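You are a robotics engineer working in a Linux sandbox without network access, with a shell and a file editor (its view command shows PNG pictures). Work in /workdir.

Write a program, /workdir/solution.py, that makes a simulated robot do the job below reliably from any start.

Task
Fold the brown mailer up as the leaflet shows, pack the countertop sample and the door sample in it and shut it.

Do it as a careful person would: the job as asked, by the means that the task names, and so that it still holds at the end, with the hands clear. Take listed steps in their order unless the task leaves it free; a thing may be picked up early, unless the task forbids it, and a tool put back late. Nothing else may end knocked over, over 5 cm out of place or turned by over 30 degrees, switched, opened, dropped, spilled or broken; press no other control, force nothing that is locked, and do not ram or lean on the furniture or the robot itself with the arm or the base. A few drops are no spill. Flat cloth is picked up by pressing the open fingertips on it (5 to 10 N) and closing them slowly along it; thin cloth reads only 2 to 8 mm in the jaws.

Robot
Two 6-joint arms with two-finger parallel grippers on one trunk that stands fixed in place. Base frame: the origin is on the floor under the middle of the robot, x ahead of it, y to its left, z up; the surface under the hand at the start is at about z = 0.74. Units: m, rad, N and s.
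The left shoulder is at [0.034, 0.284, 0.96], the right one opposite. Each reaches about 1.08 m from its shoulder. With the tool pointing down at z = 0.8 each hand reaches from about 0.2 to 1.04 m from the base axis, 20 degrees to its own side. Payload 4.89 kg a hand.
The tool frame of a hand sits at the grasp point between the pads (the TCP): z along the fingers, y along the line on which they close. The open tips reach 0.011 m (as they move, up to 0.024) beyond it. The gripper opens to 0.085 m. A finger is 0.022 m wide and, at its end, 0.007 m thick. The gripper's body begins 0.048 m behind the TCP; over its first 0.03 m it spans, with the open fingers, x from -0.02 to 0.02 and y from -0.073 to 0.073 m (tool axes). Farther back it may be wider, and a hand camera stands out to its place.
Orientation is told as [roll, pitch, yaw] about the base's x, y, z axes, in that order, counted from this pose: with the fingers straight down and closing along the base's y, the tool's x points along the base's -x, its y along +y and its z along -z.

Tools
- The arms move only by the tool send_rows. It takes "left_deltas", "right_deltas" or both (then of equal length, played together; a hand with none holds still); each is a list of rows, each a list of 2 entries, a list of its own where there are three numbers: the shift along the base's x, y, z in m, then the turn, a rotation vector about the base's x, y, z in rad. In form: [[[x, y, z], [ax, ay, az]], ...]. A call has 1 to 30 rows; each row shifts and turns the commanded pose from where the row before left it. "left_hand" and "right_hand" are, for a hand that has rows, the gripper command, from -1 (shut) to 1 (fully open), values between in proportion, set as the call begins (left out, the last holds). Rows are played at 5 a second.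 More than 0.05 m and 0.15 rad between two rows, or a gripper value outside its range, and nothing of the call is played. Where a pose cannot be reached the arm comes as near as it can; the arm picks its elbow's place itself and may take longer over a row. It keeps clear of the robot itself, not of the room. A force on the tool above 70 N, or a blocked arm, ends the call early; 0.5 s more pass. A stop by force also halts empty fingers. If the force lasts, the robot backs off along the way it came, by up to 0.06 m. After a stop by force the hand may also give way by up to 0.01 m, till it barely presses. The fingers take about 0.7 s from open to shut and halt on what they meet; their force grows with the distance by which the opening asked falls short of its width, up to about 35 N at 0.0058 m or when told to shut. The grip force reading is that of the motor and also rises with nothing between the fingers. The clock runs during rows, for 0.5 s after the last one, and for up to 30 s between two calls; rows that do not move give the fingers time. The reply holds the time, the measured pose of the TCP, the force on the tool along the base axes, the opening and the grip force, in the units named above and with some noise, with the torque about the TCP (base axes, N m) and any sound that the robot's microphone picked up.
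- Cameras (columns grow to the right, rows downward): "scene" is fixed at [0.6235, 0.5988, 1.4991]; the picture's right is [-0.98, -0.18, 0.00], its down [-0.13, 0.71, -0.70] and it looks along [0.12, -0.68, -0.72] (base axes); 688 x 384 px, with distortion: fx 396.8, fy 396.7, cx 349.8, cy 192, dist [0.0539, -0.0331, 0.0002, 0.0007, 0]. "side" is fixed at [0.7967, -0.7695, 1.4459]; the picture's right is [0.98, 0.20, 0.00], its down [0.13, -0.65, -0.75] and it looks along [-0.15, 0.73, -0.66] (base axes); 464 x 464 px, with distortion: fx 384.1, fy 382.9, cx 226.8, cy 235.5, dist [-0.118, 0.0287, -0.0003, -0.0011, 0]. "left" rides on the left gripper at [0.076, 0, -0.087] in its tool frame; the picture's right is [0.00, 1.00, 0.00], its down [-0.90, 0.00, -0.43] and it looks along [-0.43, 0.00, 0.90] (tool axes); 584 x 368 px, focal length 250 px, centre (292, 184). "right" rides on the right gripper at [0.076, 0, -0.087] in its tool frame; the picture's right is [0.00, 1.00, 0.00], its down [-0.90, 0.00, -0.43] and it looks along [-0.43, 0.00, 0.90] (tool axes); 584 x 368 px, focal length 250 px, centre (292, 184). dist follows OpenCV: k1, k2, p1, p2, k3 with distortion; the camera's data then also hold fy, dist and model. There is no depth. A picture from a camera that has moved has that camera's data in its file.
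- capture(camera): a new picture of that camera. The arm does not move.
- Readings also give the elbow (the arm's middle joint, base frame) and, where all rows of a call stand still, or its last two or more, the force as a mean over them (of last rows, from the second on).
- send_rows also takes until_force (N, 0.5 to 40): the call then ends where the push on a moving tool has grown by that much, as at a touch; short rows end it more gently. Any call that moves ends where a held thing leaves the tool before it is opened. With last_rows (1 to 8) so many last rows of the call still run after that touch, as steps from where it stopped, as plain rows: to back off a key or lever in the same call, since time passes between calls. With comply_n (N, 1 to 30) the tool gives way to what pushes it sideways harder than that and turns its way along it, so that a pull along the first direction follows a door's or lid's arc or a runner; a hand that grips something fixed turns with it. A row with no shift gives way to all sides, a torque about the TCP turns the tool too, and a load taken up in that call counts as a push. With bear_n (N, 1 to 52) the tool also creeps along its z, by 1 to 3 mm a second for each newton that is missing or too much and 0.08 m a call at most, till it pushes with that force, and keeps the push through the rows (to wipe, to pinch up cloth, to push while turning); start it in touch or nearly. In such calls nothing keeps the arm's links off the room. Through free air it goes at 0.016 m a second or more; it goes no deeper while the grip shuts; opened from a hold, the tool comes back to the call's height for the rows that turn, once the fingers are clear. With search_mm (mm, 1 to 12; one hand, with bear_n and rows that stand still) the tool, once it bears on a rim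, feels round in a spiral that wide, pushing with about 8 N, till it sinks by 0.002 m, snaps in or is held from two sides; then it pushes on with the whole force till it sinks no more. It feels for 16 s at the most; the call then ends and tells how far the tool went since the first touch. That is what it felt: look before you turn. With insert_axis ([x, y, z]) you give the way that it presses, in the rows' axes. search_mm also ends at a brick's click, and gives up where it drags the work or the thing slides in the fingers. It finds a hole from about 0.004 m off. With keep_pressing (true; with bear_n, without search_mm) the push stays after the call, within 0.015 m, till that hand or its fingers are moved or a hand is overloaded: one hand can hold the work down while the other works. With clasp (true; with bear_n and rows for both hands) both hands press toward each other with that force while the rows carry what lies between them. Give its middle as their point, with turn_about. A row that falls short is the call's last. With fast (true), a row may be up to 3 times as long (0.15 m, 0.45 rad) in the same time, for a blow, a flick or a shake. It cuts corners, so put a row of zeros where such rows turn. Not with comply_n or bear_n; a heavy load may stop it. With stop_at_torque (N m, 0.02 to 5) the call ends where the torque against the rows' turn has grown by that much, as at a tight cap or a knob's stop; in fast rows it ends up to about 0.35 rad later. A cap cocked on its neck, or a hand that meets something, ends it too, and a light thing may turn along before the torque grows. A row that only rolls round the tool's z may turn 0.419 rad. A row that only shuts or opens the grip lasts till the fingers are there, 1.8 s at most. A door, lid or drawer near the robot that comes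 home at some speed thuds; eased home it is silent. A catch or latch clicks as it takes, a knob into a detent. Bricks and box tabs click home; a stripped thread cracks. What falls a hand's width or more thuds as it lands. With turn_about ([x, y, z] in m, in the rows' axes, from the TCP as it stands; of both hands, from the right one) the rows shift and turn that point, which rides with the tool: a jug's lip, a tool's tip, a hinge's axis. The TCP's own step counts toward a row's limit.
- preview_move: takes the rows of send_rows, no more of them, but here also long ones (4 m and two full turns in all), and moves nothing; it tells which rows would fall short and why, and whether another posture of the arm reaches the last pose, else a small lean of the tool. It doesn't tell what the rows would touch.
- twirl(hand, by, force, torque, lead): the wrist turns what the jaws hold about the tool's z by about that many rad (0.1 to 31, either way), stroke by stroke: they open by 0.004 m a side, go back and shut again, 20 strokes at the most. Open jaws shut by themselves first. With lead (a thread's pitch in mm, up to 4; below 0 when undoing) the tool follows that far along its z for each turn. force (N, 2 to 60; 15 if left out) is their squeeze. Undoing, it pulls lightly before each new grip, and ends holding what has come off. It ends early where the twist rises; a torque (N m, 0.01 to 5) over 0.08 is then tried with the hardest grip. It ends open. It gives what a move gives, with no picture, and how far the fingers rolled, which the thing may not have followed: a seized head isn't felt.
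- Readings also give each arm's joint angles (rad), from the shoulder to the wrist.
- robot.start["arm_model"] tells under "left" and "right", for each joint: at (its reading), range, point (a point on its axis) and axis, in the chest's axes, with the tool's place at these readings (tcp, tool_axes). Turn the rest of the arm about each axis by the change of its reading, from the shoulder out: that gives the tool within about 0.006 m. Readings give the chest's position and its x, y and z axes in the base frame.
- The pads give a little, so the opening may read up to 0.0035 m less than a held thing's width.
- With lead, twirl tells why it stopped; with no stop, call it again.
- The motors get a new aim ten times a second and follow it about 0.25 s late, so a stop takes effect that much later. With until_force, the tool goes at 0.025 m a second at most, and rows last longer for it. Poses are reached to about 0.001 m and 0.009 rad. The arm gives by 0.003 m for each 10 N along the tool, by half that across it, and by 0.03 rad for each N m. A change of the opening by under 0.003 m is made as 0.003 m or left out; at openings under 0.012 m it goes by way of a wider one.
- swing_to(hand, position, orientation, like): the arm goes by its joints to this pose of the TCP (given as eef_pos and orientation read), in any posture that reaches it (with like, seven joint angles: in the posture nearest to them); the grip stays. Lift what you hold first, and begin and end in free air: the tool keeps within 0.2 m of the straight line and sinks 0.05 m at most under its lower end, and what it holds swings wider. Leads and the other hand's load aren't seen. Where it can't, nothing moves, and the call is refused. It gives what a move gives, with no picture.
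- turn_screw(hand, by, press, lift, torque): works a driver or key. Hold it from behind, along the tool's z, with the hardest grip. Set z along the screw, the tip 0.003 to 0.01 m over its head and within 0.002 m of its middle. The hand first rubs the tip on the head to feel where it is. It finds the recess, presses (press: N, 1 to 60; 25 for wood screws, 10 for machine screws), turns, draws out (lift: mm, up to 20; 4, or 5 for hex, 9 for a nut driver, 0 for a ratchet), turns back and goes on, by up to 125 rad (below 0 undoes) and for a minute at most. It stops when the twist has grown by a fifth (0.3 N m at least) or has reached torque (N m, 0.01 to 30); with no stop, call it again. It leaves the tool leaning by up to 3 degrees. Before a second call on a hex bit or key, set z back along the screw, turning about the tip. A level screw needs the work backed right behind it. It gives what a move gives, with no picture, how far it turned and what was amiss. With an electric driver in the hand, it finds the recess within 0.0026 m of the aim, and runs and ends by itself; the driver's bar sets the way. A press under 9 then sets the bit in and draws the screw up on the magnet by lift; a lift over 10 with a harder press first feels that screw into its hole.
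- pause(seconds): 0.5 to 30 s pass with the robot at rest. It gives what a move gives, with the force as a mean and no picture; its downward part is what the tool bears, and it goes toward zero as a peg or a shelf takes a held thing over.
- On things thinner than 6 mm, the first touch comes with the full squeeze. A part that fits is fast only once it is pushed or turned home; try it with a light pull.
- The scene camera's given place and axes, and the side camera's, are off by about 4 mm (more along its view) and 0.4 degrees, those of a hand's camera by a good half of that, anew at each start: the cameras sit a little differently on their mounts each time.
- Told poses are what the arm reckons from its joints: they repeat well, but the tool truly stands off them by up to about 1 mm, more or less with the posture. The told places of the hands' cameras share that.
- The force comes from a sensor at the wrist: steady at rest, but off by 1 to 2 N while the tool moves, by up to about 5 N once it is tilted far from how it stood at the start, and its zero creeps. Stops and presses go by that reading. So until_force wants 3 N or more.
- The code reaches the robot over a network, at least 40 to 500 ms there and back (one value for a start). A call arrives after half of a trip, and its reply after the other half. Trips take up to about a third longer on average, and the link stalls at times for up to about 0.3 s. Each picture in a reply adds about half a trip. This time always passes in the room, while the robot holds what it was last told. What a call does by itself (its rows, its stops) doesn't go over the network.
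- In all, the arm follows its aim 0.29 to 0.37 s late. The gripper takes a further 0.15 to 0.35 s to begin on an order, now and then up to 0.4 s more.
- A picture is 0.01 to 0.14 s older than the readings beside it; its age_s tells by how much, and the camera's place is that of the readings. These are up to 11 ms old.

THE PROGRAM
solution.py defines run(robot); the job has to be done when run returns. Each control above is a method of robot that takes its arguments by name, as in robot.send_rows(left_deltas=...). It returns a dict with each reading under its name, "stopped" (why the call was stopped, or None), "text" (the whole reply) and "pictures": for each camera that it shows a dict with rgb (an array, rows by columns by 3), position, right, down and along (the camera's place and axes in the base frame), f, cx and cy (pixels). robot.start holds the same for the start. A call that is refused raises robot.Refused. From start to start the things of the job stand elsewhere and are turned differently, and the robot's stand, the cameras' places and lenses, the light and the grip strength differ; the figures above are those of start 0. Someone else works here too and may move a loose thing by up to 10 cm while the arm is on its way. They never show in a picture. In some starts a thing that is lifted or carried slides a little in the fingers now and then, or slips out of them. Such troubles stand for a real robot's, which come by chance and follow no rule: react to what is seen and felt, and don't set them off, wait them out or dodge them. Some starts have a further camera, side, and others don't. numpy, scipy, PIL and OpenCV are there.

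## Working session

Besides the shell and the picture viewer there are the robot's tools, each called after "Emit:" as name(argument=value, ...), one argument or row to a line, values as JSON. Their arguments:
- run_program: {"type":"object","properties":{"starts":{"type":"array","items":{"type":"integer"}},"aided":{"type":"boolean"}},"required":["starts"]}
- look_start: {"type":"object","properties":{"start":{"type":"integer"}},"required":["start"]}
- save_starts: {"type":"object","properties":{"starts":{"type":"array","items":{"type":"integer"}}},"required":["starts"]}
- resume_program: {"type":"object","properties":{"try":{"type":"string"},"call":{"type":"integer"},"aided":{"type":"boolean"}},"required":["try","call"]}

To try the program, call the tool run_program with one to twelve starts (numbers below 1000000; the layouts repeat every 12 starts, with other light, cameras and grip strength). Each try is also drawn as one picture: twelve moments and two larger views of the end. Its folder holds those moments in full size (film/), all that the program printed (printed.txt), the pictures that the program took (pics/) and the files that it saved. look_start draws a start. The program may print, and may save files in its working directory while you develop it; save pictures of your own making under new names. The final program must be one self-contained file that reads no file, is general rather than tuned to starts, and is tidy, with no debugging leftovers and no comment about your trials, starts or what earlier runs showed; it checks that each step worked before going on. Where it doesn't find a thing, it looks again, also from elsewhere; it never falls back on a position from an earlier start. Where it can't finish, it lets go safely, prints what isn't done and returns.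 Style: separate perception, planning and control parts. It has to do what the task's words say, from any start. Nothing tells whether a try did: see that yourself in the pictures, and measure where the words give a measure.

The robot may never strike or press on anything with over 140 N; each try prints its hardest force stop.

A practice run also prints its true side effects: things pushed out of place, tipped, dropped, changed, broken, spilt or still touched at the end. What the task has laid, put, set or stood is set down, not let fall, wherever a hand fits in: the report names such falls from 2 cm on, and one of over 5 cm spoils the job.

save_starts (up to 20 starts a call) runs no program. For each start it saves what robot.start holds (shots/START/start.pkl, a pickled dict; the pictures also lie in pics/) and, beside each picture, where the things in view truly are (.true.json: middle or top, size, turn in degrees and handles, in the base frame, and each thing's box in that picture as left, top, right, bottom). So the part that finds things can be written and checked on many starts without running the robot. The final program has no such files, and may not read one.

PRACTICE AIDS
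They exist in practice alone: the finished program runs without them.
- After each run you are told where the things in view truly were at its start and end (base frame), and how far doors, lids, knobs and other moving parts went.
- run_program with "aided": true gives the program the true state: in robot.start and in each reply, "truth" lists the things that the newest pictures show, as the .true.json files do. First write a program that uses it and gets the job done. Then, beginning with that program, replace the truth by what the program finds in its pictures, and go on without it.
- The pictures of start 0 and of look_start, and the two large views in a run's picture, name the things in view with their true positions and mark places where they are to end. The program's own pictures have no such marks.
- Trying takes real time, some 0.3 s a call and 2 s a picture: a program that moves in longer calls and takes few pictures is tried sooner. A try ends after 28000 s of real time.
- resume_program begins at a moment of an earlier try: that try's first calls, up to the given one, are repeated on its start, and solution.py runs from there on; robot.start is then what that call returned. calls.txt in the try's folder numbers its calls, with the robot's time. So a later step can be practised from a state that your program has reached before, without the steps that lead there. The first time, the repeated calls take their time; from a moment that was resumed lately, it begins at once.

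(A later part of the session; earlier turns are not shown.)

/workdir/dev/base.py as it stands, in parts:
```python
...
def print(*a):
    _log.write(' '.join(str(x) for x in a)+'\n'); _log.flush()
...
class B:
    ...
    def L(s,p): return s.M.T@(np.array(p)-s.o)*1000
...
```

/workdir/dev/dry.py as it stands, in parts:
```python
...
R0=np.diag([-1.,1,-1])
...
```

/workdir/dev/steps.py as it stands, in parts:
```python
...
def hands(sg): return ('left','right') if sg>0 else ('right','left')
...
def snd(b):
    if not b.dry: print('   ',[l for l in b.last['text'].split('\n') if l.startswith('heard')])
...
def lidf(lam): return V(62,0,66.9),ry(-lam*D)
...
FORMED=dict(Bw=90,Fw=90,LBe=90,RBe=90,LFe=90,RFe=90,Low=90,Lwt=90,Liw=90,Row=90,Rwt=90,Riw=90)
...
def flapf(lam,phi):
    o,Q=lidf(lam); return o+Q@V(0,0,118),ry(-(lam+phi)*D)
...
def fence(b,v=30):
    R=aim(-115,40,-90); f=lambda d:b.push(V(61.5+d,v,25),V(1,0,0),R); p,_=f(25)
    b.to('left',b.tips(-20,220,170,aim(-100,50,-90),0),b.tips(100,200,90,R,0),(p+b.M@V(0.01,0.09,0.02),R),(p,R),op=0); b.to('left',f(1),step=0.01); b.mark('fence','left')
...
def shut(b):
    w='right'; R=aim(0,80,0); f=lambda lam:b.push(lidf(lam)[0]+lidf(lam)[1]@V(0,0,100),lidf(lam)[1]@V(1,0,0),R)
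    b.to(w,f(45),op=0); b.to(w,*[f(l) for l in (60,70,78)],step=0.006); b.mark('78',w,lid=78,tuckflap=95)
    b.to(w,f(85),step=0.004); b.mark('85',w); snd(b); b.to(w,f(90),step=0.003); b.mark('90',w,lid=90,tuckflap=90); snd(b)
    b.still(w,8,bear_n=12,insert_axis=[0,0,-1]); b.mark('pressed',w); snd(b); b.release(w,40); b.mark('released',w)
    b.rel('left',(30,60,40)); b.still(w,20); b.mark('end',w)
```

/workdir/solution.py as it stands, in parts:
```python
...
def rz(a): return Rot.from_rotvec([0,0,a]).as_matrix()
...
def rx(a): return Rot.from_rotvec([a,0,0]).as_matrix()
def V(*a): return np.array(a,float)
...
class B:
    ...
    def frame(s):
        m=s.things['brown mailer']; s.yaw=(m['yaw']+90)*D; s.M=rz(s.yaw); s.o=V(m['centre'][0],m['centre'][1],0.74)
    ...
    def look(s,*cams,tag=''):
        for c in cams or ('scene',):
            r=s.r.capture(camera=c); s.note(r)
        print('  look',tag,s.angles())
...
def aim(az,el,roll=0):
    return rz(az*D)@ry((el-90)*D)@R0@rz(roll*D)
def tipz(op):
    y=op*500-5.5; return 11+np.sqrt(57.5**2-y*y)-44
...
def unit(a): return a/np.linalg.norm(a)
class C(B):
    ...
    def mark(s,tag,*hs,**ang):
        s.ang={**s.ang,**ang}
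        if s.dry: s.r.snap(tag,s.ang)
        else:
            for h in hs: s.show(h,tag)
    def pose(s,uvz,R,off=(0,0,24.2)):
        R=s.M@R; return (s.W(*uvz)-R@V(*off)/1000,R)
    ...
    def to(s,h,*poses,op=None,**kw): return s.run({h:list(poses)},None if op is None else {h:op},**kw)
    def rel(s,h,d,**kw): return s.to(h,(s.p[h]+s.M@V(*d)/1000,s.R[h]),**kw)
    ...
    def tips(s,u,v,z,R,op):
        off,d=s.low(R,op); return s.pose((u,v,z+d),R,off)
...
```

View /workdir/v/dry.png

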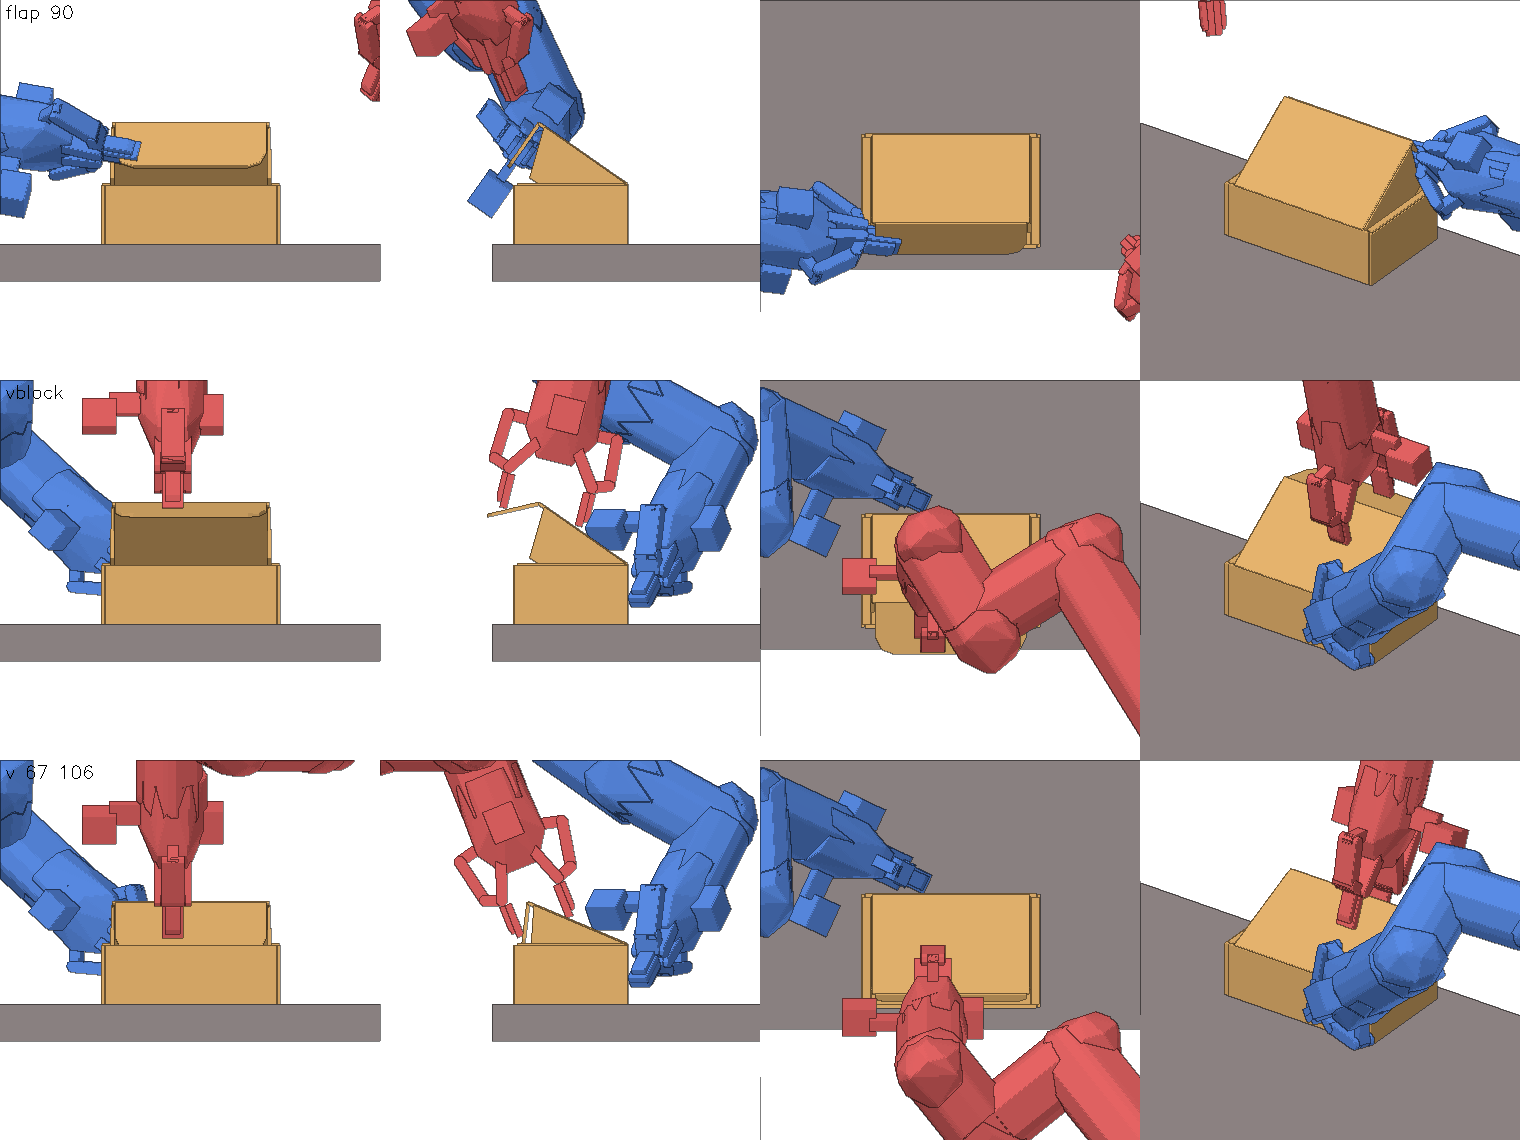

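Emit:
resume_program(
  try="031_start5",
  call=239,
  aided=true,
)

```text
start 5: the program ran to its end; ended at 565 s after 39 calls; force stops 0; side effects: none; picture: runs/032_start5/film.png
truly, at the start (base frame, m): brown mailer middle [0.743, 0.166, 0.741], turned -92.0 degrees; countertop sample middle [0.886, -0.089, 0.749], turned 101.0 degrees; brown mailer inside top [0.747, 0.166, 0.743], turned -92.0 degrees; door sample middle [0.8, -0.234, 0.749], turned -53.0 degrees; brown mailer left front ear middle [0.656, 0.292, 0.741], turned to -0.0 degrees (shut 90.0, open 0.0); brown mailer front wall middle [0.65, 0.17, 0.741], turned to 0.0 degrees (shut 90.0, open 0.0); brown mailer left outer wall middle [0.748, 0.297, 0.741], turned to 0.0 degrees (shut 90.0, open 0.0); brown mailer left wall top middle [0.75, 0.333, 0.741], turned to 0.0 degrees (shut 90.0, open 0.0); filter bowl middle [0.74, -0.5, 0.846], turned -90.0 degrees; brown mailer left inner wall middle [0.751, 0.368, 0.741], turned to 0.0 degrees (shut 90.0, open 0.0); brown mailer right front ear middle [0.646, 0.047, 0.741], turned to -0.0 degrees (shut 90.0, open 0.0); brown mailer right inner wall middle [0.735, -0.036, 0.741], turned to 0.0 degrees (shut 90.0, open 0.0); white insert cup middle [0.645, 0.51, 0.773], turned -92.0 degrees; brown mailer left back ear middle [0.841, 0.285, 0.741], turned to 0.0 degrees (shut 90.0, open 0.0); brown mailer right outer wall middle [0.738, 0.035, 0.741], turned to 0.0 degrees (shut 90.0, open 0.0); brown mailer back wall middle [0.837, 0.162, 0.741], turned to -0.0 degrees (shut 90.0, open 0.0)
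truly, at the end (base frame, m): brown mailer middle [0.632, 0.103, 0.741], turned -85.0 degrees; countertop sample middle [0.63, 0.156, 0.752], turned 3.0 degrees; brown mailer inside top [0.636, 0.103, 0.743], turned -85.0 degrees; door sample middle [0.642, 0.083, 0.752], turned 4.0 degrees; brown mailer lid middle [0.698, 0.109, 0.866], turned to -2.6 degrees (shut 90.0, open 0.0); brown mailer tuck flap middle [0.674, 0.107, 0.932], turned to 80.9 degrees (shut 90.0, open 0.0); brown mailer right wall top middle [0.641, 0.008, 0.806], turned to 91.5 degrees (shut 90.0, open 0.0); brown mailer front wall middle [0.571, 0.098, 0.774], turned to 89.6 degrees (shut 90.0, open 0.0); brown mailer left lid wing middle [0.671, 0.209, 0.868], turned to 50.6 degrees (shut 90.0, open 0.0); brown mailer right lid wing middle [0.689, 0.005, 0.868], turned to 50.2 degrees (shut 90.0, open 0.0); brown mailer right inner wall middle [0.64, 0.012, 0.774], turned to 87.8 degrees (shut 90.0, open 0.0); brown mailer right front ear middle [0.607, 0.005, 0.773], turned to 89.5 degrees (shut 90.0, open 0.0); brown mailer back wall middle [0.694, 0.108, 0.774], turned to 89.0 degrees (shut 90.0, open 0.0); brown mailer right outer wall middle [0.641, 0.005, 0.774], turned to 89.6 degrees (shut 90.0, open 0.0); brown mailer left wall top middle [0.624, 0.198, 0.806], turned to 92.8 degrees (shut 90.0, open 0.0); brown mailer right back ear middle [0.675, 0.011, 0.773], turned to 89.5 degrees (shut 90.0, open 0.0)
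truly, parts that move: brown mailer left front ear turns from 90 (shut) to 0 (open) degrees: -0 at the start, -0 to 89.5 on the way, 89.5 at the end; brown mailer front wall turns from 90 (shut) to 0 (open) degrees: 0 at the start, 0 to 89.6 on the way, 89.6 at the end; brown mailer left outer wall turns from 90 (shut) to 0 (open) degrees: 0 at the start, 0 to 89.6 on the way, 89.6 at the end; brown mailer left wall top turns from 90 (shut) to 0 (open) degrees: 0 at the start, 0 to 93.3 on the way, 92.8 at the end; brown mailer left inner wall turns from 90 (shut) to 0 (open) degrees: 0 at the start, 0 to 86.5 on the way, 86.5 at the end; brown mailer right front ear turns from 90 (shut) to 0 (open) degrees: -0 at the start, -0 to 89.5 on the way, 89.5 at the end; brown mailer right inner wall turns from 90 (shut) to 0 (open) degrees: 0 at the start, 0 to 87.8 on the way, 87.8 at the end; brown mailer left back ear turns from 90 (shut) to 0 (open) degrees: 0 at the start, 0 to 89.6 on the way, 89.5 at the end
```

```bash
cd /workdir; ./lg
```

```text
/workdir/runs/032_start5 278 565.0 s capture
 look | [0.653, 0.108, 0.741] -90.0 t0
folded t=486.3 l tcp=[ 36.7 86.8 169.2] F=[-0.4 2.7 -0.5] op=0.0029 Llidwg=92 Rlidwg=92 | [0.652, 0.109, 0.742] -90.0 t0
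folded t=486.3 r tcp=[ 38.5 -85.6 169.3] F=[ 0.5 -4.8 -0.4] op=0.0029 Llidwg=92 Rlidwg=92 | [0.652, 0.109, 0.742] -90.0 t0
tilted t=489.3 l tcp=[-41.1 86.7 89.7] F=[ 0.7 2.1 -2.3] op=0.0029 Llidwg=92 Rlidwg=92 lid=63 | [0.655, 0.108, 0.742] -90.0 t0
tilted t=489.3 r tcp=[-39.8 -85.8 91.8] F=[ 2.8 -3. 3.8] op=0.0029 Llidwg=92 Rlidwg=92 lid=63 | [0.655, 0.108, 0.742] -90.0 t0
opened t=490.9 l tcp=[-41.4 86.4 90.4] F=[ 0.4 -1. -2.9] op=0.0180 Llidwg=88 Rlidwg=88 | [0.655, 0.108, 0.741] -90.0 t0
opened t=490.9 r tcp=[-39.8 -86.2 90.3] F=[ 2.1 -1. 0.1] op=0.0180 Llidwg=88 Rlidwg=88 | [0.655, 0.108, 0.741] -90.0 t0
drawn t=492.5 l tcp=[-84.5 86.7 102.6] F=[ 0.8 -1.7 -3.5] op=0.0180 Llidwg=88 Rlidwg=88 lid=42 | [0.655, 0.108, 0.741] -90.0 t0
drawn t=492.5 r tcp=[-82.9 -86. 103. ] F=[ 2.5 -1.1 -0.6] op=0.0180 Llidwg=88 Rlidwg=88 lid=42 | [0.655, 0.108, 0.741] -90.0 t0
apart t=494.1 l tcp=[-84.4 176.5 112.2] F=[ 0.5 -1.6 -3.4] op=0.0180 Llidwg=88 Rlidwg=88 | [0.655, 0.108, 0.741] -90.0 t0
beside t=500.1 l tcp=[-54.5 140.9 147.9] F=[-2.5 -3.9 -0.1] op=0.0605 Llidwg=88 Rlidwg=88 lid=42 | [0.655, 0.108, 0.741] -90.0 t0
on flap t=504.0 l tcp=[-64.7 82. 155. ] F=[-2.3 -4.1 0.4] op=0.0000 Llidwg=88 Rlidwg=88 lid=42 | [0.656, 0.088, 0.741] -85.0 t0
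flap 30 t=505.8 l tcp=[-71.1 81.1 137.9] F=[-2.2 -4.1 0.8] op=0.0000 Llidwg=88 Rlidwg=88 lid=42 | [0.656, 0.088, 0.741] -85.0 t0
flap 60 t=507.6 l tcp=[-68. 82.1 118.9] F=[-2.4 -4. 1.2] op=0.0000 Bw=91 Llidwg=88 Rlidwg=88 lid=42 | [0.656, 0.088, 0.741] -85.0 t0
flap 90 t=509.4 l tcp=[-55.9 81.9 105.6] F=[-3.7 -3.5 1.8] op=0.0000 Bw=91 Llidwg=88 Rlidwg=88 lid=42 | [0.658, 0.087, 0.741] -86.0 t0
eased t=512.0 l tcp=[-70.4 81.9 126.7] F=[-2.4 -3.9 0.4] op=0.0000 Bw=91 Llidwg=88 Rlidwg=88 lid=42 | [0.658, 0.087, 0.741] -86.0 t0
flap done t=515.6 l tcp=[-58.2 140.1 129.1] F=[-2.7 -3.9 0.2] op=0.0248 Llidwg=88 Rlidwg=88 lid=42 | [0.658, 0.087, 0.741] -86.0 t0
fence t=521.6 l tcp=[82.8 46.5 40.4] F=[-1.8 -2.1 1.2] op=0.0000 Bw=91 Llidwg=88 Rlidwg=88 lid=42 | [0.658, 0.087, 0.741] -86.0 t0
vblock t=528.0 r tcp=[-29.8 21.6 134.1] F=[-1.5 0.5 3.2] op=0.0796 Bw=88 Llidwg=51 Rlidwg=50 lid=-22 tuckflap=146 | [0.632, 0.103, 0.741] -85.0 t0
v 55 62 t=529.6 r tcp=[-29.6 21.2 131. ] F=[-1.4 0.4 2.2] op=0.0716 Bw=88 Llidwg=51 Rlidwg=50 lid=-19 tuckflap=144 | [0.632, 0.103, 0.742] -85.0 t0
v 55 76 t=531.3 r tcp=[-28.9 21.7 129. ] F=[-1.9 -0.4 1.7] op=0.0655 Bw=88 Llidwg=51 Rlidwg=50 lid=-17 tuckflap=140 | [0.632, 0.103, 0.741] -85.0 t0
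v 55 90 t=532.9 r tcp=[-27.5 21. 127.3] F=[-2.1 0.3 1.6] op=0.0596 Bw=88 Llidwg=51 Rlidwg=50 lid=-15 tuckflap=136 | [0.632, 0.103, 0.742] -85.0 t0
v 56 104 t=535.4 r tcp=[-26.5 21. 124.1] F=[-1.4 0.7 1.5] op=0.0524 Bw=88 Llidwg=51 Rlidwg=50 lid=-12 tuckflap=135 | [0.632, 0.103, 0.741] -85.0 t0
v 62 106 t=537.0 r tcp=[-32. 20.7 114.5] F=[-0.2 -0.7 1.7] op=0.0524 Bw=88 Llidwg=51 Rlidwg=50 lid=-6 tuckflap=137 | [0.632, 0.103, 0.741] -85.0 t0
v 67 106 t=538.6 r tcp=[-35.4 20.8 106.4] F=[-0.5 -0.3 2. ] op=0.0524 Bw=88 Llidwg=51 tuckflap=138 | [0.632, 0.103, 0.741] -85.0 t0
opened t=540.6 r tcp=[-35.6 20.7 105.6] F=[-0.7 -0.2 1.4] op=0.0677 Llidwg=51 lid=-6 tuckflap=135 | [0.632, 0.103, 0.741] -85.0 t0
up t=542.0 r tcp=[-40.9 20.7 155.7] F=[ 0.1 -0.6 -0.4] op=0.0677 Llidwg=51 Rlidwg=50 lid=-8 tuckflap=86 | [0.632, 0.103, 0.741] -85.0 t0
78 t=549.7 r tcp=[-38.3 0.3 116.7] F=[ 0.1 -0.6 0. ] op=0.0000 Rlidwg=50 lid=-4 tuckflap=81 | [0.632, 0.103, 0.741] -85.0 t0
85 t=551.5 r tcp=[-40.8 0.3 103.2] F=[-0.6 -0.3 1.7] op=0.0000 Rlidwg=50 lid=-4 tuckflap=89 | [0.632, 0.103, 0.741] -85.0 t0
 []
90 t=553.3 r tcp=[-41.7 0.4 94.5] F=[-0.6 -0.2 1. ] op=0.0000 Rlidwg=50 lid=-3 tuckflap=97 | [0.632, 0.103, 0.741] -85.0 t0
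 []
SHORT right 0.022890608755303504 ['left_mean force: [-1.32, -2.87, 1.17]', 'right_mean force: [-0.49, -0.26, 1.59]', "right joints allow a turn about the tool's z of: [2.443, -3.491]"]
pressed t=555.9 r tcp=[-41.6 0.4 71.2] F=[-0.6 -0.6 1.6] op=0.0000 tuckflap=120 | [0.632, 0.103, 0.741] -85.0 t0
 []
released t=558.3 r tcp=[-41.6 0.4 120.4] F=[-0.3 0.1 0. ] op=0.0000 Rlidwg=50 lid=-3 tuckflap=81 | [0.632, 0.103, 0.741] -85.0 t0
end t=564.7 r tcp=[-41.6 0.4 120.5] F=[ 0. 0.1 -0.2] op=0.0000 Llidwg=51 Rlidwg=50 lid=-3 tuckflap=81 | [0.632, 0.103, 0.741] -85.0 t0
 look Llidwg=51 Rlidwg=50 lid=-3 tuckflap=81 | [0.632, 0.103, 0.741] -85.0 t0
```

```bash
cd /workdir
cat >> dev/steps.py <<'E'
def flap(b,top=82,v=-20):
    w='right'
    def at(phi,back=0):
        o,Q=flapf(0,phi); R=Q@rz(90*D)@R0
        return b.pose(o+Q@V(0,v,16+back),R)
    p,R=at(0,65)
    b.run({w:[(p+V(-0.08,0,0),R),(p,R)],'left':[b.tips(-10,220,200,rz(-45*D)@R0,40)]*2},{w:40,'left':40})
    b.to(w,at(0),step=0.025); b.to(w,*[at(0)]*3,op=0); b.mark('on flap',w)
    b.to(w,*[at(a) for a in np.linspace(0,top,12)[1:]]); b.mark('flap',w,tuckflap=top)
    b.to(w,*[at(a) for a in np.linspace(top,45,6)[1:]]); b.mark('eased',w,tuckflap=46)
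    b.to(w,*[at(45)]*3,op=25); b.to(w,at(45,60),step=0.02); b.mark('flap done',w)
def wing_pose(b,sg,a,lam,back=0):
    o,Q=lidf(lam); Z=rz(sg*a*D); R=Q@Z@rx(-sg*26*D)@rz(-sg*90*D)@R0
    return b.pose(o+Q@(V(0,sg*86.5,70)+Z@V(0,sg*33,0))-R[:,2]*back,R)
def wings(b,top=92,tilt=45):
    both=lambda L:{h:[wing_pose(b,sg,*x) for x in L] for h,sg in(('left',1),('right',-1))}
    b.run({h:[(p+V(-0.09,0,0.02),R) for p,R in v] for h,v in both([(0,0,60)]).items()},{h:40 for h in H})
    b.run(both([(0,0,55),(0,0,0)]),step=0.025); b.mark('on wings')
    b.run(both([(0,0,0)]*3),{h:0 for h in H}); b.mark('gripped','left')
    b.run(both([(a,0,0) for a in np.linspace(0,top,13)[1:]])); b.mark('folded','left',Llidwg=top,Rlidwg=top)
    b.run(both([(top,l,0) for l in np.linspace(0,tilt,8)[1:]])); b.mark('tilted',*H,lid=tilt)
def let_wing(b,sg,tilt=45):
    w,h=hands(sg)
    b.to(w,*[wing_pose(b,sg,90,tilt)]*3,op=18); b.to(w,wing_pose(b,sg,90,tilt,50),step=0.02); b.mark('drawn',w)
    b.rel(w,(0,sg*100,10)); b.mark('apart',w)
def vblock(b,lam,phi,v=-25,a=50,s=38):
    o,Q=lidf(lam); A=o+Q@V(1.4,v,118-a); o,Q=flapf(lam,phi); B=o+Q@V(1.4,v,s)
    op=np.linalg.norm(A-B); y=unit(B-A); z=V(-y[2],0,y[0])
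    return b.pose((A+B)/2,np.c_[np.cross(y,z),y,z],(0,0,tipz(op/1000))),op
def tuck(b,tilt=45):
    w='right'; let_wing(b,-1); (p,R),op=vblock(b,tilt,50)
    b.to(w,b.tips(-50,-170,200,aim(30,70,-40),op),(p-R[:,2]*0.04,R),op=op); b.to(w,(p,R),step=0.015); b.mark('vblock',w)
    let_wing(b,1); fence(b,-5)
    for lam,phi in((47,62),(49,76),(51,90),(54,104),(61,106),(67,106)):
        P,op=vblock(b,lam,phi); b.to(w,P,op=op,step=0.004,ast=0.04); b.mark('v %d %d'%(lam,phi),w,lid=lam,tuckflap=phi)
    b.to(w,*[P]*3,op=op+16); b.mark('opened',w); b.rel(w,(-5,0,50)); b.mark('up',w)
E
cat > dev/e13.py <<'E'
EDGE=0.566
def run(robot):
    b=C(robot); b.look('scene'); b.frame(); b.ang=FORMED; b.mark('0')
    flap(b); b.frame(); wings(b); tuck(b); shut(b); b.look('scene')
E
./mk e13; python3 dev/dry.py solution.py 0.653 0.106 0 0.566 flap vblock fence | tail -28
```

```text
on flap        arms  137 grip-grip   own   94 body  164 table  239 ik 0.000 dq 0.21 q5 1.6 1.6 q6 -0.9 -1.1  r:tuckflap=-1
flap           arms  130 grip-grip   own   29 body  142 table  139 ik 0.000 dq 0.22 q5 1.6 2.3 q6 -0.9 -1.4  
eased          arms  130 grip-grip   own   29 body  142 table  154 ik 0.000 dq 0.21 q5 1.6 2.0 q6 -0.9 -1.1  
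flap done      arms  130 grip-grip   own   40 body  124 table  200 ik 0.000 dq 0.04 q5 1.6 2.0 q6 -0.9 -1.1  
on wings       arms  156 grip-grip   own   57 body  136 table  164 ik 0.000 dq 0.14 q5 1.1 1.1 q6 -1.7 -1.3  
gripped        arms  223 grip-grip   own  133 body  239 table  164 ik 0.000 dq 0.00 q5 1.1 1.1 q6 -1.7 -1.3  l:Llidwg=-1 r:Rlidwg=-1
folded         arms   43 grip-grip   own   88 body  165 table  164 ik 0.000 dq 0.16 q5 1.7 1.8 q6 0.2 0.5  
tilted         arms   43 grip-grip   own   58 body  129 table   87 ik 0.000 dq 0.23 q5 1.8 2.2 q6 0.1 0.3  
drawn          arms   44 grip-grip   own   55 body   84 table   87 ik 0.000 dq 0.04 q5 1.8 2.3 q6 0.1 0.3  
apart          arms   94 grip-grip   own   57 body   83 table   87 ik 0.000 dq 0.08 q5 1.8 2.1 q6 0.1 0.2  
vblock         arms   52 grip-grip   own   71 body   89 table   87 ik 0.000 dq 0.32 q5 1.8 1.4 q6 0.1 -1.1  r:lid=-0 r:tuckflap=-1
drawn          arms   54 grip-grip   own   70 body   82 table   87 ik 0.000 dq 0.04 q5 1.9 1.4 q6 0.1 -1.1  
apart          arms  100 grip-grip   own   75 body   82 table  139 ik 0.000 dq 0.12 q5 1.5 1.4 q6 -0.0 -1.1  
fence          arms   47 grip-grip   own  107 body   91 table   32 ik 0.000 dq 0.30 q5 0.8 1.4 q6 -0.6 -1.1  l:Bw=1
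v 47 62        arms   47 grip-grip   own  109 body  208 table   32 ik 0.000 dq 0.05 q5 0.8 1.4 q6 -0.6 -1.1  
v 49 76        arms   52 grip-grip   own  103 body  192 table   32 ik 0.000 dq 0.05 q5 0.8 1.5 q6 -0.6 -1.1  
v 51 90        arms   60 grip-grip   own   95 body  179 table   32 ik 0.000 dq 0.05 q5 0.8 1.6 q6 -0.6 -1.0  
v 54 104       arms   63 grip-grip   own   87 body  167 table   32 ik 0.000 dq 0.05 q5 0.8 1.6 q6 -0.6 -1.0  
v 61 106       arms   68 grip-grip   own   78 body  157 table   32 ik 0.000 dq 0.05 q5 0.8 1.7 q6 -0.6 -1.0  
v 67 106       arms   74 grip-grip   own   71 body  151 table   32 ik 0.000 dq 0.05 q5 0.8 1.8 q6 -0.6 -1.0  
opened         arms   70 grip-grip   own   71 body  151 table   32 ik 0.000 dq 0.00 q5 0.8 1.8 q6 -0.6 -1.0  
up             arms   78 grip-grip   own   71 body  142 table   32 ik 0.000 dq 0.05 q5 0.8 1.8 q6 -0.6 -1.0  
78             arms   76 grip-grip   own   70 body  143 table   32 ik 0.000 dq 0.13 q5 0.8 1.7 q6 -0.6 0.6  
85             arms   89 grip-grip   own   96 body  155 table   32 ik 0.000 dq 0.01 q5 0.8 1.7 q6 -0.6 0.6  r:lid=-1 r:tuckflap=2
90             arms   86 grip-grip   own   96 body  156 table   32 ik 0.000 dq 0.00 q5 0.8 1.7 q6 -0.6 0.6  
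pressed        arms   86 grip-grip   own   96 body  157 table   32 ik 0.000 dq 0.00 q5 0.8 1.7 q6 -0.6 0.6  r:lid=0
released       arms   89 grip-grip   own   96 body  149 table   32 ik 0.000 dq 0.01 q5 0.8 1.7 q6 -0.6 0.6  
end            arms  124 grip-grip   own   96 body  149 table   52 ik 0.000 dq 0.10 q5 0.8 1.7 q6 -0.7 0.6  
```

View /workdir/v/dry.png

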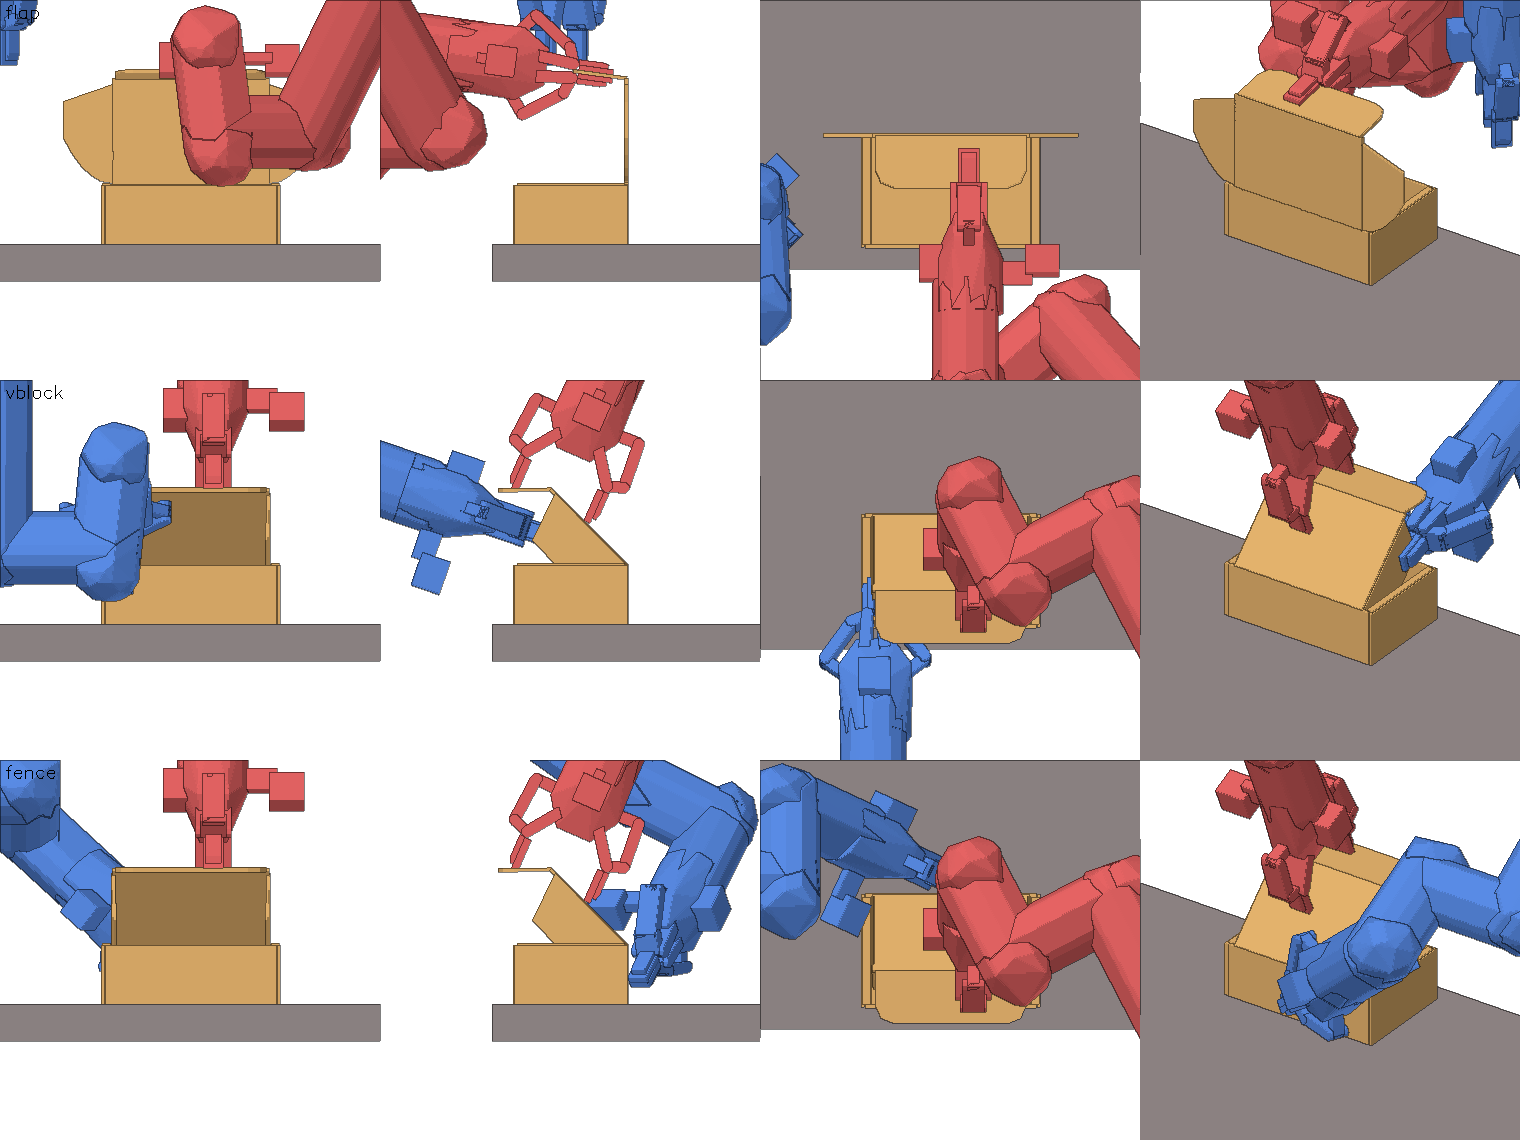

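Emit:
resume_program(
  try="031_start5",
  call=239,
  aided=true,
)

```text
start 5: the program ran to its end; ended at 568 s after 41 calls; force stops 3, the hardest at 76 N; side effects: sample box lid is still touched; sample box flap is still touched; picture: runs/033_start5/film.png
truly, at the start (base frame, m): brown mailer middle [0.743, 0.166, 0.741], turned -92.0 degrees; countertop sample middle [0.886, -0.089, 0.749], turned 101.0 degrees; brown mailer inside top [0.747, 0.166, 0.743], turned -92.0 degrees; door sample middle [0.8, -0.234, 0.749], turned -53.0 degrees; brown mailer left front ear middle [0.656, 0.292, 0.741], turned to -0.0 degrees (shut 90.0, open 0.0); brown mailer front wall middle [0.65, 0.17, 0.741], turned to 0.0 degrees (shut 90.0, open 0.0); brown mailer left outer wall middle [0.748, 0.297, 0.741], turned to 0.0 degrees (shut 90.0, open 0.0); brown mailer left wall top middle [0.75, 0.333, 0.741], turned to 0.0 degrees (shut 90.0, open 0.0); filter bowl middle [0.74, -0.5, 0.846], turned -90.0 degrees; brown mailer left inner wall middle [0.751, 0.368, 0.741], turned to 0.0 degrees (shut 90.0, open 0.0); brown mailer right front ear middle [0.646, 0.047, 0.741], turned to -0.0 degrees (shut 90.0, open 0.0); brown mailer right inner wall middle [0.735, -0.036, 0.741], turned to 0.0 degrees (shut 90.0, open 0.0); white insert cup middle [0.645, 0.51, 0.773], turned -92.0 degrees; brown mailer left back ear middle [0.841, 0.285, 0.741], turned to 0.0 degrees (shut 90.0, open 0.0); brown mailer right outer wall middle [0.738, 0.035, 0.741], turned to 0.0 degrees (shut 90.0, open 0.0); brown mailer back wall middle [0.837, 0.162, 0.741], turned to -0.0 degrees (shut 90.0, open 0.0)
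truly, at the end (base frame, m): brown mailer middle [0.642, 0.179, 0.764], turned -174.0 degrees; countertop sample middle [0.701, 0.188, 0.764], turned -89.0 degrees; brown mailer inside top [0.643, 0.175, 0.765], turned -174.0 degrees; door sample middle [0.627, 0.187, 0.776], turned -86.0 degrees; brown mailer tuck flap middle [0.674, 0.133, 0.923], turned to 172.0 degrees (shut 90.0, open 0.0); brown mailer left wall top middle [0.745, 0.196, 0.812], turned to 91.9 degrees (shut 90.0, open 0.0); brown mailer left lid wing middle [0.762, 0.159, 0.876], turned to 66.0 degrees (shut 90.0, open 0.0); brown mailer left outer wall middle [0.744, 0.192, 0.779], turned to 89.6 degrees (shut 90.0, open 0.0); brown mailer left inner wall middle [0.737, 0.192, 0.781], turned to 87.5 degrees (shut 90.0, open 0.0); brown mailer lid middle [0.669, 0.127, 0.893], turned to -1.3 degrees (shut 90.0, open 0.0); brown mailer right lid wing middle [0.564, 0.132, 0.91], turned to 41.6 degrees (shut 90.0, open 0.0); brown mailer back wall middle [0.654, 0.12, 0.802], turned to 88.3 degrees (shut 90.0, open 0.0); brown mailer right wall top middle [0.559, 0.176, 0.843], turned to 94.8 degrees (shut 90.0, open 0.0); brown mailer front wall middle [0.64, 0.243, 0.789], turned to 90.4 degrees (shut 90.0, open 0.0); brown mailer right back ear middle [0.558, 0.138, 0.814], turned to 89.5 degrees (shut 90.0, open 0.0); brown mailer right inner wall middle [0.557, 0.173, 0.811], turned to 84.5 degrees (shut 90.0, open 0.0)
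truly, parts that move: brown mailer left front ear turns from 90 (shut) to 0 (open) degrees: -0 at the start, -0 to -0 on the way, -0 at the end; brown mailer front wall turns from 90 (shut) to 0 (open) degrees: 0 at the start, 0 to 90.5 on the way, 90.4 at the end; brown mailer left outer wall turns from 90 (shut) to 0 (open) degrees: 0 at the start, 0 to 89.6 on the way, 89.6 at the end; brown mailer left wall top turns from 90 (shut) to 0 (open) degrees: 0 at the start, 0 to 93.3 on the way, 91.9 at the end; brown mailer left inner wall turns from 90 (shut) to 0 (open) degrees: 0 at the start, 0 to 87.5 on the way, 87.5 at the end; brown mailer right front ear turns from 90 (shut) to 0 (open) degrees: -0 at the start, -0 to 89.6 on the way, 89.6 at the end; brown mailer right inner wall turns from 90 (shut) to 0 (open) degrees: 0 at the start, 0 to 87.8 on the way, 84.5 at the end; brown mailer left back ear turns from 90 (shut) to 0 (open) degrees: 0 at the start, 0 to 0 on the way, 0 at the end
```

```bash
cd /workdir; ./lg
```

```text
/workdir/runs/033_start5 280 568.1 s capture
 look | [0.653, 0.108, 0.741] -90.0 t0
on flap t=482.8 r tcp=[ 62.2 -21. 225.8] F=[-0.3 0.3 0.6] op=0.0032 | [0.653, 0.108, 0.741] -90.0 t0
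flap t=485.9 r tcp=[ 21.6 -21. 191.7] F=[ 1.4 -1.7 -0.3] op=0.0029 Bw=91 lid=10 tuckflap=70 | [0.676, 0.107, 0.742] -90.0 t0
eased t=488.0 r tcp=[ 33.5 -20.6 213.7] F=[ 2.2 -0.4 -0.6] op=0.0032 Bw=91 lid=8 tuckflap=35 | [0.675, 0.108, 0.742] -90.0 t0
flap done t=491.6 r tcp=[ -8.6 -20.5 256.1] F=[ 1.3 -0.7 -0.3] op=0.0248 tuckflap=34 | [0.675, 0.108, 0.741] -90.0 t0
gripped t=498.6 l tcp=[ 61.2 131.1 158.2] F=[-0.8 -1.7 0.9] op=0.0032 tuckflap=34 | [0.675, 0.108, 0.741] -90.0 t0
folded t=502.0 l tcp=[ 18. 86. 158.7] F=[ 1.5 1.1 -1.3] op=0.0029 Llidwg=92 Rlidwg=91 tuckflap=34 | [0.676, 0.108, 0.741] -90.0 t0
tilted t=504.3 l tcp=[-34.4 85.7 101.1] F=[ 1.6 -0.6 -0.7] op=0.0029 Llidwg=92 Rlidwg=91 lid=43 tuckflap=34 | [0.677, 0.108, 0.741] -90.0 t0
tilted t=504.3 r tcp=[-33.5 -85.9 102.2] F=[ 2.7 -1.9 0.8] op=0.0032 Llidwg=92 Rlidwg=91 lid=43 tuckflap=34 | [0.677, 0.108, 0.741] -90.0 t0
drawn t=507.6 r tcp=[-80.5 -87.6 118. ] F=[ 2.1 -0.9 -0.3] op=0.0180 Llidwg=92 Rlidwg=88 lid=43 tuckflap=34 | [0.677, 0.108, 0.741] -90.0 t0
apart t=509.1 r tcp=[ -80.9 -187.3 128.3] F=[ 2.4 -1. -0.4] op=0.0180 Bw=91 Llidwg=92 Rlidwg=88 lid=43 tuckflap=34 | [0.677, 0.108, 0.741] -90.0 t0
vblock t=515.3 r tcp=[-16.2 -25.8 145.4] F=[ 0.3 -0.2 2.9] op=0.0815 Llidwg=92 Rlidwg=88 lid=44 tuckflap=48 | [0.677, 0.108, 0.741] -90.0 t0
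drawn t=518.5 l tcp=[-81.8 87.5 116.8] F=[ 0.8 -1.3 -3.8] op=0.0180 Llidwg=88 Rlidwg=88 lid=44 tuckflap=48 | [0.677, 0.108, 0.741] -90.0 t0
apart t=520.2 l tcp=[-81.8 186.8 126.3] F=[ 0.3 -1.6 -3.4] op=0.0180 Bw=91 Llidwg=88 Rlidwg=88 lid=44 tuckflap=48 | [0.677, 0.108, 0.741] -90.0 t0
fence t=527.0 l tcp=[83.6 12.1 40.1] F=[-1.3 -3.2 1.5] op=0.0000 Bw=91 Llidwg=88 Rlidwg=88 lid=44 tuckflap=48 | [0.677, 0.108, 0.741] -90.0 t0
v 47 62 t=528.8 r tcp=[-18.8 -26.1 140.2] F=[-2.9 0.8 2.7] op=0.0785 Bw=91 Llidwg=88 Rlidwg=88 lid=46 tuckflap=57 | [0.677, 0.108, 0.741] -90.0 t0
v 49 76 t=530.5 r tcp=[-21. -26.1 135.5] F=[-4.3 -0.5 3.5] op=0.0724 Bw=91 Llidwg=88 Rlidwg=88 lid=49 tuckflap=70 | [0.678, 0.108, 0.741] -90.0 t0
v 51 90 t=532.4 r tcp=[-21.9 -26. 131.5] F=[-3.6 -0.3 3.7] op=0.0644 Bw=91 Rlidwg=88 lid=51 tuckflap=86 | [0.678, 0.108, 0.741] -90.0 t0
STOP stopped in row 4 (right hand): the held thing left the tool; the comma
v 54 104 t=535.8 r tcp=[-22.7 -25.3 124.5] F=[-2.6 -1.8 3.3] op=0.0580 Bw=91 Rlidwg=88 lid=54 tuckflap=101 | [0.678, 0.108, 0.741] -90.0 t0
v 61 106 t=537.6 r tcp=[-29.1 -24.8 114.7] F=[-2.7 -0.1 2.8] op=0.0556 Bw=91 Rlidwg=88 lid=60 tuckflap=104 | [0.678, 0.108, 0.741] -90.0 t0
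v 67 106 t=539.2 r tcp=[-32.4 -24.9 109.2] F=[-1.2 -2.2 11. ] op=0.0580 Bw=91 Rlidwg=88 lid=60 tuckflap=105 | [0.678, 0.108, 0.741] -90.0 t0
opened t=541.6 r tcp=[-32.6 -24.7 110. ] F=[-0.8 -0.2 1.2] op=0.0733 Bw=91 Rlidwg=88 lid=60 tuckflap=93 | [0.678, 0.108, 0.741] -90.0 t0
up t=543.0 r tcp=[-37.6 -24.7 153.3] F=[ 0. -0.2 0.4] op=0.0727 Bw=91 Llidwg=88 Rlidwg=88 lid=48 tuckflap=68 | [0.678, 0.108, 0.741] -90.0 t0
SHORT right 0.02400227227993749 ["right joints allow a turn about the tool's z of: [2.443, -3.491]"]
STOP stopped in row 8 (right hand): the force on the tool passed its limit 
78 t=548.9 r tcp=[-22.4 11.8 184.8] F=[-1.5 -0.8 6.9] op=0.0284 Bw=91 Llidwg=113 Riw=84 Rlidwg=49 Rwt=95 lid=22 tuckflap=171 | [0.663, 0.151, 0.741] -132.0 t0
STOP stopped in row 13 (right hand): the force on the tool passed its limit
85 t=552.3 r tcp=[-26.6 16.2 183.6] F=[-0.5 -0.6 6.7] op=0.0268 Bw=91 Llidwg=113 Riw=84 Rlidwg=46 Rwt=95 lid=23 tuckflap=171 | [0.662, 0.155, 0.741] -136.0 t0
 []
STOP stopped in row 16 (right hand): the force on the tool passed its limit
90 t=556.3 r tcp=[-30.3 18.4 180.9] F=[-0.4 -1.5 7. ] op=0.0268 Bw=91 Llidwg=113 Riw=84 Rlidwg=42 Rwt=95 lid=25 tuckflap=171 | [0.662, 0.156, 0.741] -137.0 t0
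 []
pressed t=558.9 r tcp=[-30.4 19.5 181.6] F=[-0.4 -0.9 11.6] op=0.0256 Bw=91 Llidwg=112 Riw=84 Rlidwg=42 Rwt=95 lid=24 tuckflap=171 | [0.661, 0.158, 0.741] -138.0 t0
 []
released t=561.3 r tcp=[-30. 19.1 224.6] F=[-0.1 1.1 -3.2] op=0.0056 Bw=88 Llidwg=69 Riw=84 Rlidwg=42 Rwt=95 tuckflap=172 | [0.642, 0.179, 0.763] -174.0 t11
end t=567.7 r tcp=[-29.6 19. 224.7] F=[ 0. 0.1 -2.2] op=0.0056 Bw=88 Llidwg=66 Riw=84 Rlidwg=42 Rwt=95 tuckflap=172 | [0.642, 0.179, 0.764] -174.0 t11
 look Bw=88 Llidwg=66 Riw=84 Rlidwg=42 Rwt=95 tuckflap=172 | [0.642, 0.179, 0.764] -174.0 t11
```

```bash
cd /workdir; grep -n -E " (535|537|539)\.[0-9] s" runs/033_start5/calls.txt; cat > dev/e13.py <<'E'
EDGE=0.566
def dump(b):
    for n,t in b.cur.items():
        if any(k in n for k in ('lid','flap','front wall','back wall')): print(n,b.L(t['centre']).round(1),t.get('now'),t['size'])
def run(robot):
    b=C(robot); b.look('scene'); b.frame(); w='right'; dump(b)
    for lam,phi in((55,115),(61,115),(66,113),(70,108)):
        P,op=vblock(b,lam,phi,s=34); b.to(w,P,op=op,step=0.004,ast=0.04); b.mark('v %d %d'%(lam,phi),w,lid=lam,tuckflap=phi); snd(b)
    dump(b)
    b.to(w,*[P]*3,op=op+20); b.mark('opened',w); b.rel(w,(-5,0,50)); b.mark('up',w); b.look('scene'); dump(b)
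    if b.things['brown mailer tuck flap']['now']>95: b.to(w,*[(b.p[w],b.R[w])]*3,op=0); shut(b); dump(b)
E
./mk e13
```

```text
267:267 535.8 s send_rows
268:268 537.6 s send_rows
269:269 539.2 s send_rows
```

Emit:
resume_program(
  try="033_start5",
  call=267,
  aided=true,
)

```text
start 5: the program crashed; ended at 536 s after 1 calls; force stops 0; side effects: sample box back is still touched; sample box flap is still touched; picture: runs/034_start5/film.png
truly, at the start (base frame, m): brown mailer middle [0.743, 0.166, 0.741], turned -92.0 degrees; countertop sample middle [0.886, -0.089, 0.749], turned 101.0 degrees; brown mailer inside top [0.747, 0.166, 0.743], turned -92.0 degrees; door sample middle [0.8, -0.234, 0.749], turned -53.0 degrees; brown mailer left front ear middle [0.656, 0.292, 0.741], turned to -0.0 degrees (shut 90.0, open 0.0); brown mailer front wall middle [0.65, 0.17, 0.741], turned to 0.0 degrees (shut 90.0, open 0.0); brown mailer left outer wall middle [0.748, 0.297, 0.741], turned to 0.0 degrees (shut 90.0, open 0.0); brown mailer left wall top middle [0.75, 0.333, 0.741], turned to 0.0 degrees (shut 90.0, open 0.0); filter bowl middle [0.74, -0.5, 0.846], turned -90.0 degrees; brown mailer left inner wall middle [0.751, 0.368, 0.741], turned to 0.0 degrees (shut 90.0, open 0.0); brown mailer right front ear middle [0.646, 0.047, 0.741], turned to -0.0 degrees (shut 90.0, open 0.0); brown mailer right inner wall middle [0.735, -0.036, 0.741], turned to 0.0 degrees (shut 90.0, open 0.0); white insert cup middle [0.645, 0.51, 0.773], turned -92.0 degrees; brown mailer left back ear middle [0.841, 0.285, 0.741], turned to 0.0 degrees (shut 90.0, open 0.0); brown mailer right outer wall middle [0.738, 0.035, 0.741], turned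 to 0.0 degrees (shut 90.0, open 0.0); brown mailer back wall middle [0.837, 0.162, 0.741], turned to -0.0 degrees (shut 90.0, open 0.0)
truly, at the end (base frame, m): brown mailer middle [0.678, 0.108, 0.741], turned -90.0 degrees; countertop sample middle [0.679, 0.161, 0.752], turned -2.0 degrees; brown mailer inside top [0.682, 0.108, 0.743], turned -90.0 degrees; door sample middle [0.678, 0.088, 0.752], turned 1.0 degrees; brown mailer back wall middle [0.739, 0.109, 0.774], turned to 91.0 degrees (shut 90.0, open 0.0); brown mailer tuck flap middle [0.628, 0.108, 0.848], turned to 101.3 degrees (shut 90.0, open 0.0); brown mailer lid middle [0.689, 0.108, 0.841], turned to 54.3 degrees (shut 90.0, open 0.0); brown mailer right lid wing middle [0.675, 0.021, 0.821], turned to 88.2 degrees (shut 90.0, open 0.0); brown mailer right wall top middle [0.679, 0.013, 0.806], turned to 91.7 degrees (shut 90.0, open 0.0); brown mailer front wall middle [0.616, 0.108, 0.774], turned to 89.5 degrees (shut 90.0, open 0.0); brown mailer right inner wall middle [0.678, 0.017, 0.774], turned to 87.7 degrees (shut 90.0, open 0.0); brown mailer right outer wall middle [0.679, 0.01, 0.774], turned to 89.6 degrees (shut 90.0, open 0.0); brown mailer left outer wall middle [0.678, 0.207, 0.774], turned to 89.6 degrees (shut 90.0, open 0.0); brown mailer left wall top middle [0.678, 0.204, 0.806], turned to 93.0 degrees (shut 90.0, open 0.0); brown mailer left lid wing middle [0.674, 0.196, 0.821], turned to 88.2 degrees (shut 90.0, open 0.0); teal insert cup middle [0.732, 0.51, 0.773], turned -84.0 degrees
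truly, parts that move: brown mailer left front ear turns from 90 (shut) to 0 (open) degrees: -0 at the start, -0 to -0 on the way, -0 at the end; brown mailer front wall turns from 90 (shut) to 0 (open) degrees: 0 at the start, 0 to 89.5 on the way, 89.5 at the end; brown mailer left outer wall turns from 90 (shut) to 0 (open) degrees: 0 at the start, 0 to 89.6 on the way, 89.6 at the end; brown mailer left wall top turns from 90 (shut) to 0 (open) degrees: 0 at the start, 0 to 93.3 on the way, 93 at the end; brown mailer left inner wall turns from 90 (shut) to 0 (open) degrees: 0 at the start, 0 to 86.4 on the way, 86.4 at the end; brown mailer right front ear turns from 90 (shut) to 0 (open) degrees: -0 at the start, -0 to 89.5 on the way, 89.5 at the end; brown mailer right inner wall turns from 90 (shut) to 0 (open) degrees: 0 at the start, 0 to 87.7 on the way, 87.7 at the end; brown mailer left back ear turns from 90 (shut) to 0 (open) degrees: 0 at the start, 0 to 0 on the way, 0 at the end
Traceback (most recent call last):
  File "solution.py", line 475, in run
    b=C(robot); b.look('scene'); b.frame(); w='right'; dump(b)
                                                       ~~~~^^^
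  File "solution.py", line 473, in dump
    if any(k in n for k in ('lid','flap','front wall','back wall')): print(n,b.L(t['centre']).round(1),t.get('now'),t['size'])
                                                                                                                    ~^^^^^^^^
KeyError: 'size'
```

```bash
cd /workdir; ./lg
```

```text
/workdir/runs/034_start5 268 536.1 s capture
 look Bw=91 Rlidwg=88 lid=54 tuckflap=101 | [0.678, 0.108, 0.741] -90.0 t0
```

```bash
cd /workdir; sed -i "s/,t\['size'\])/)/" dev/e13.py; ./mk e13
```

```text
(no output)
```

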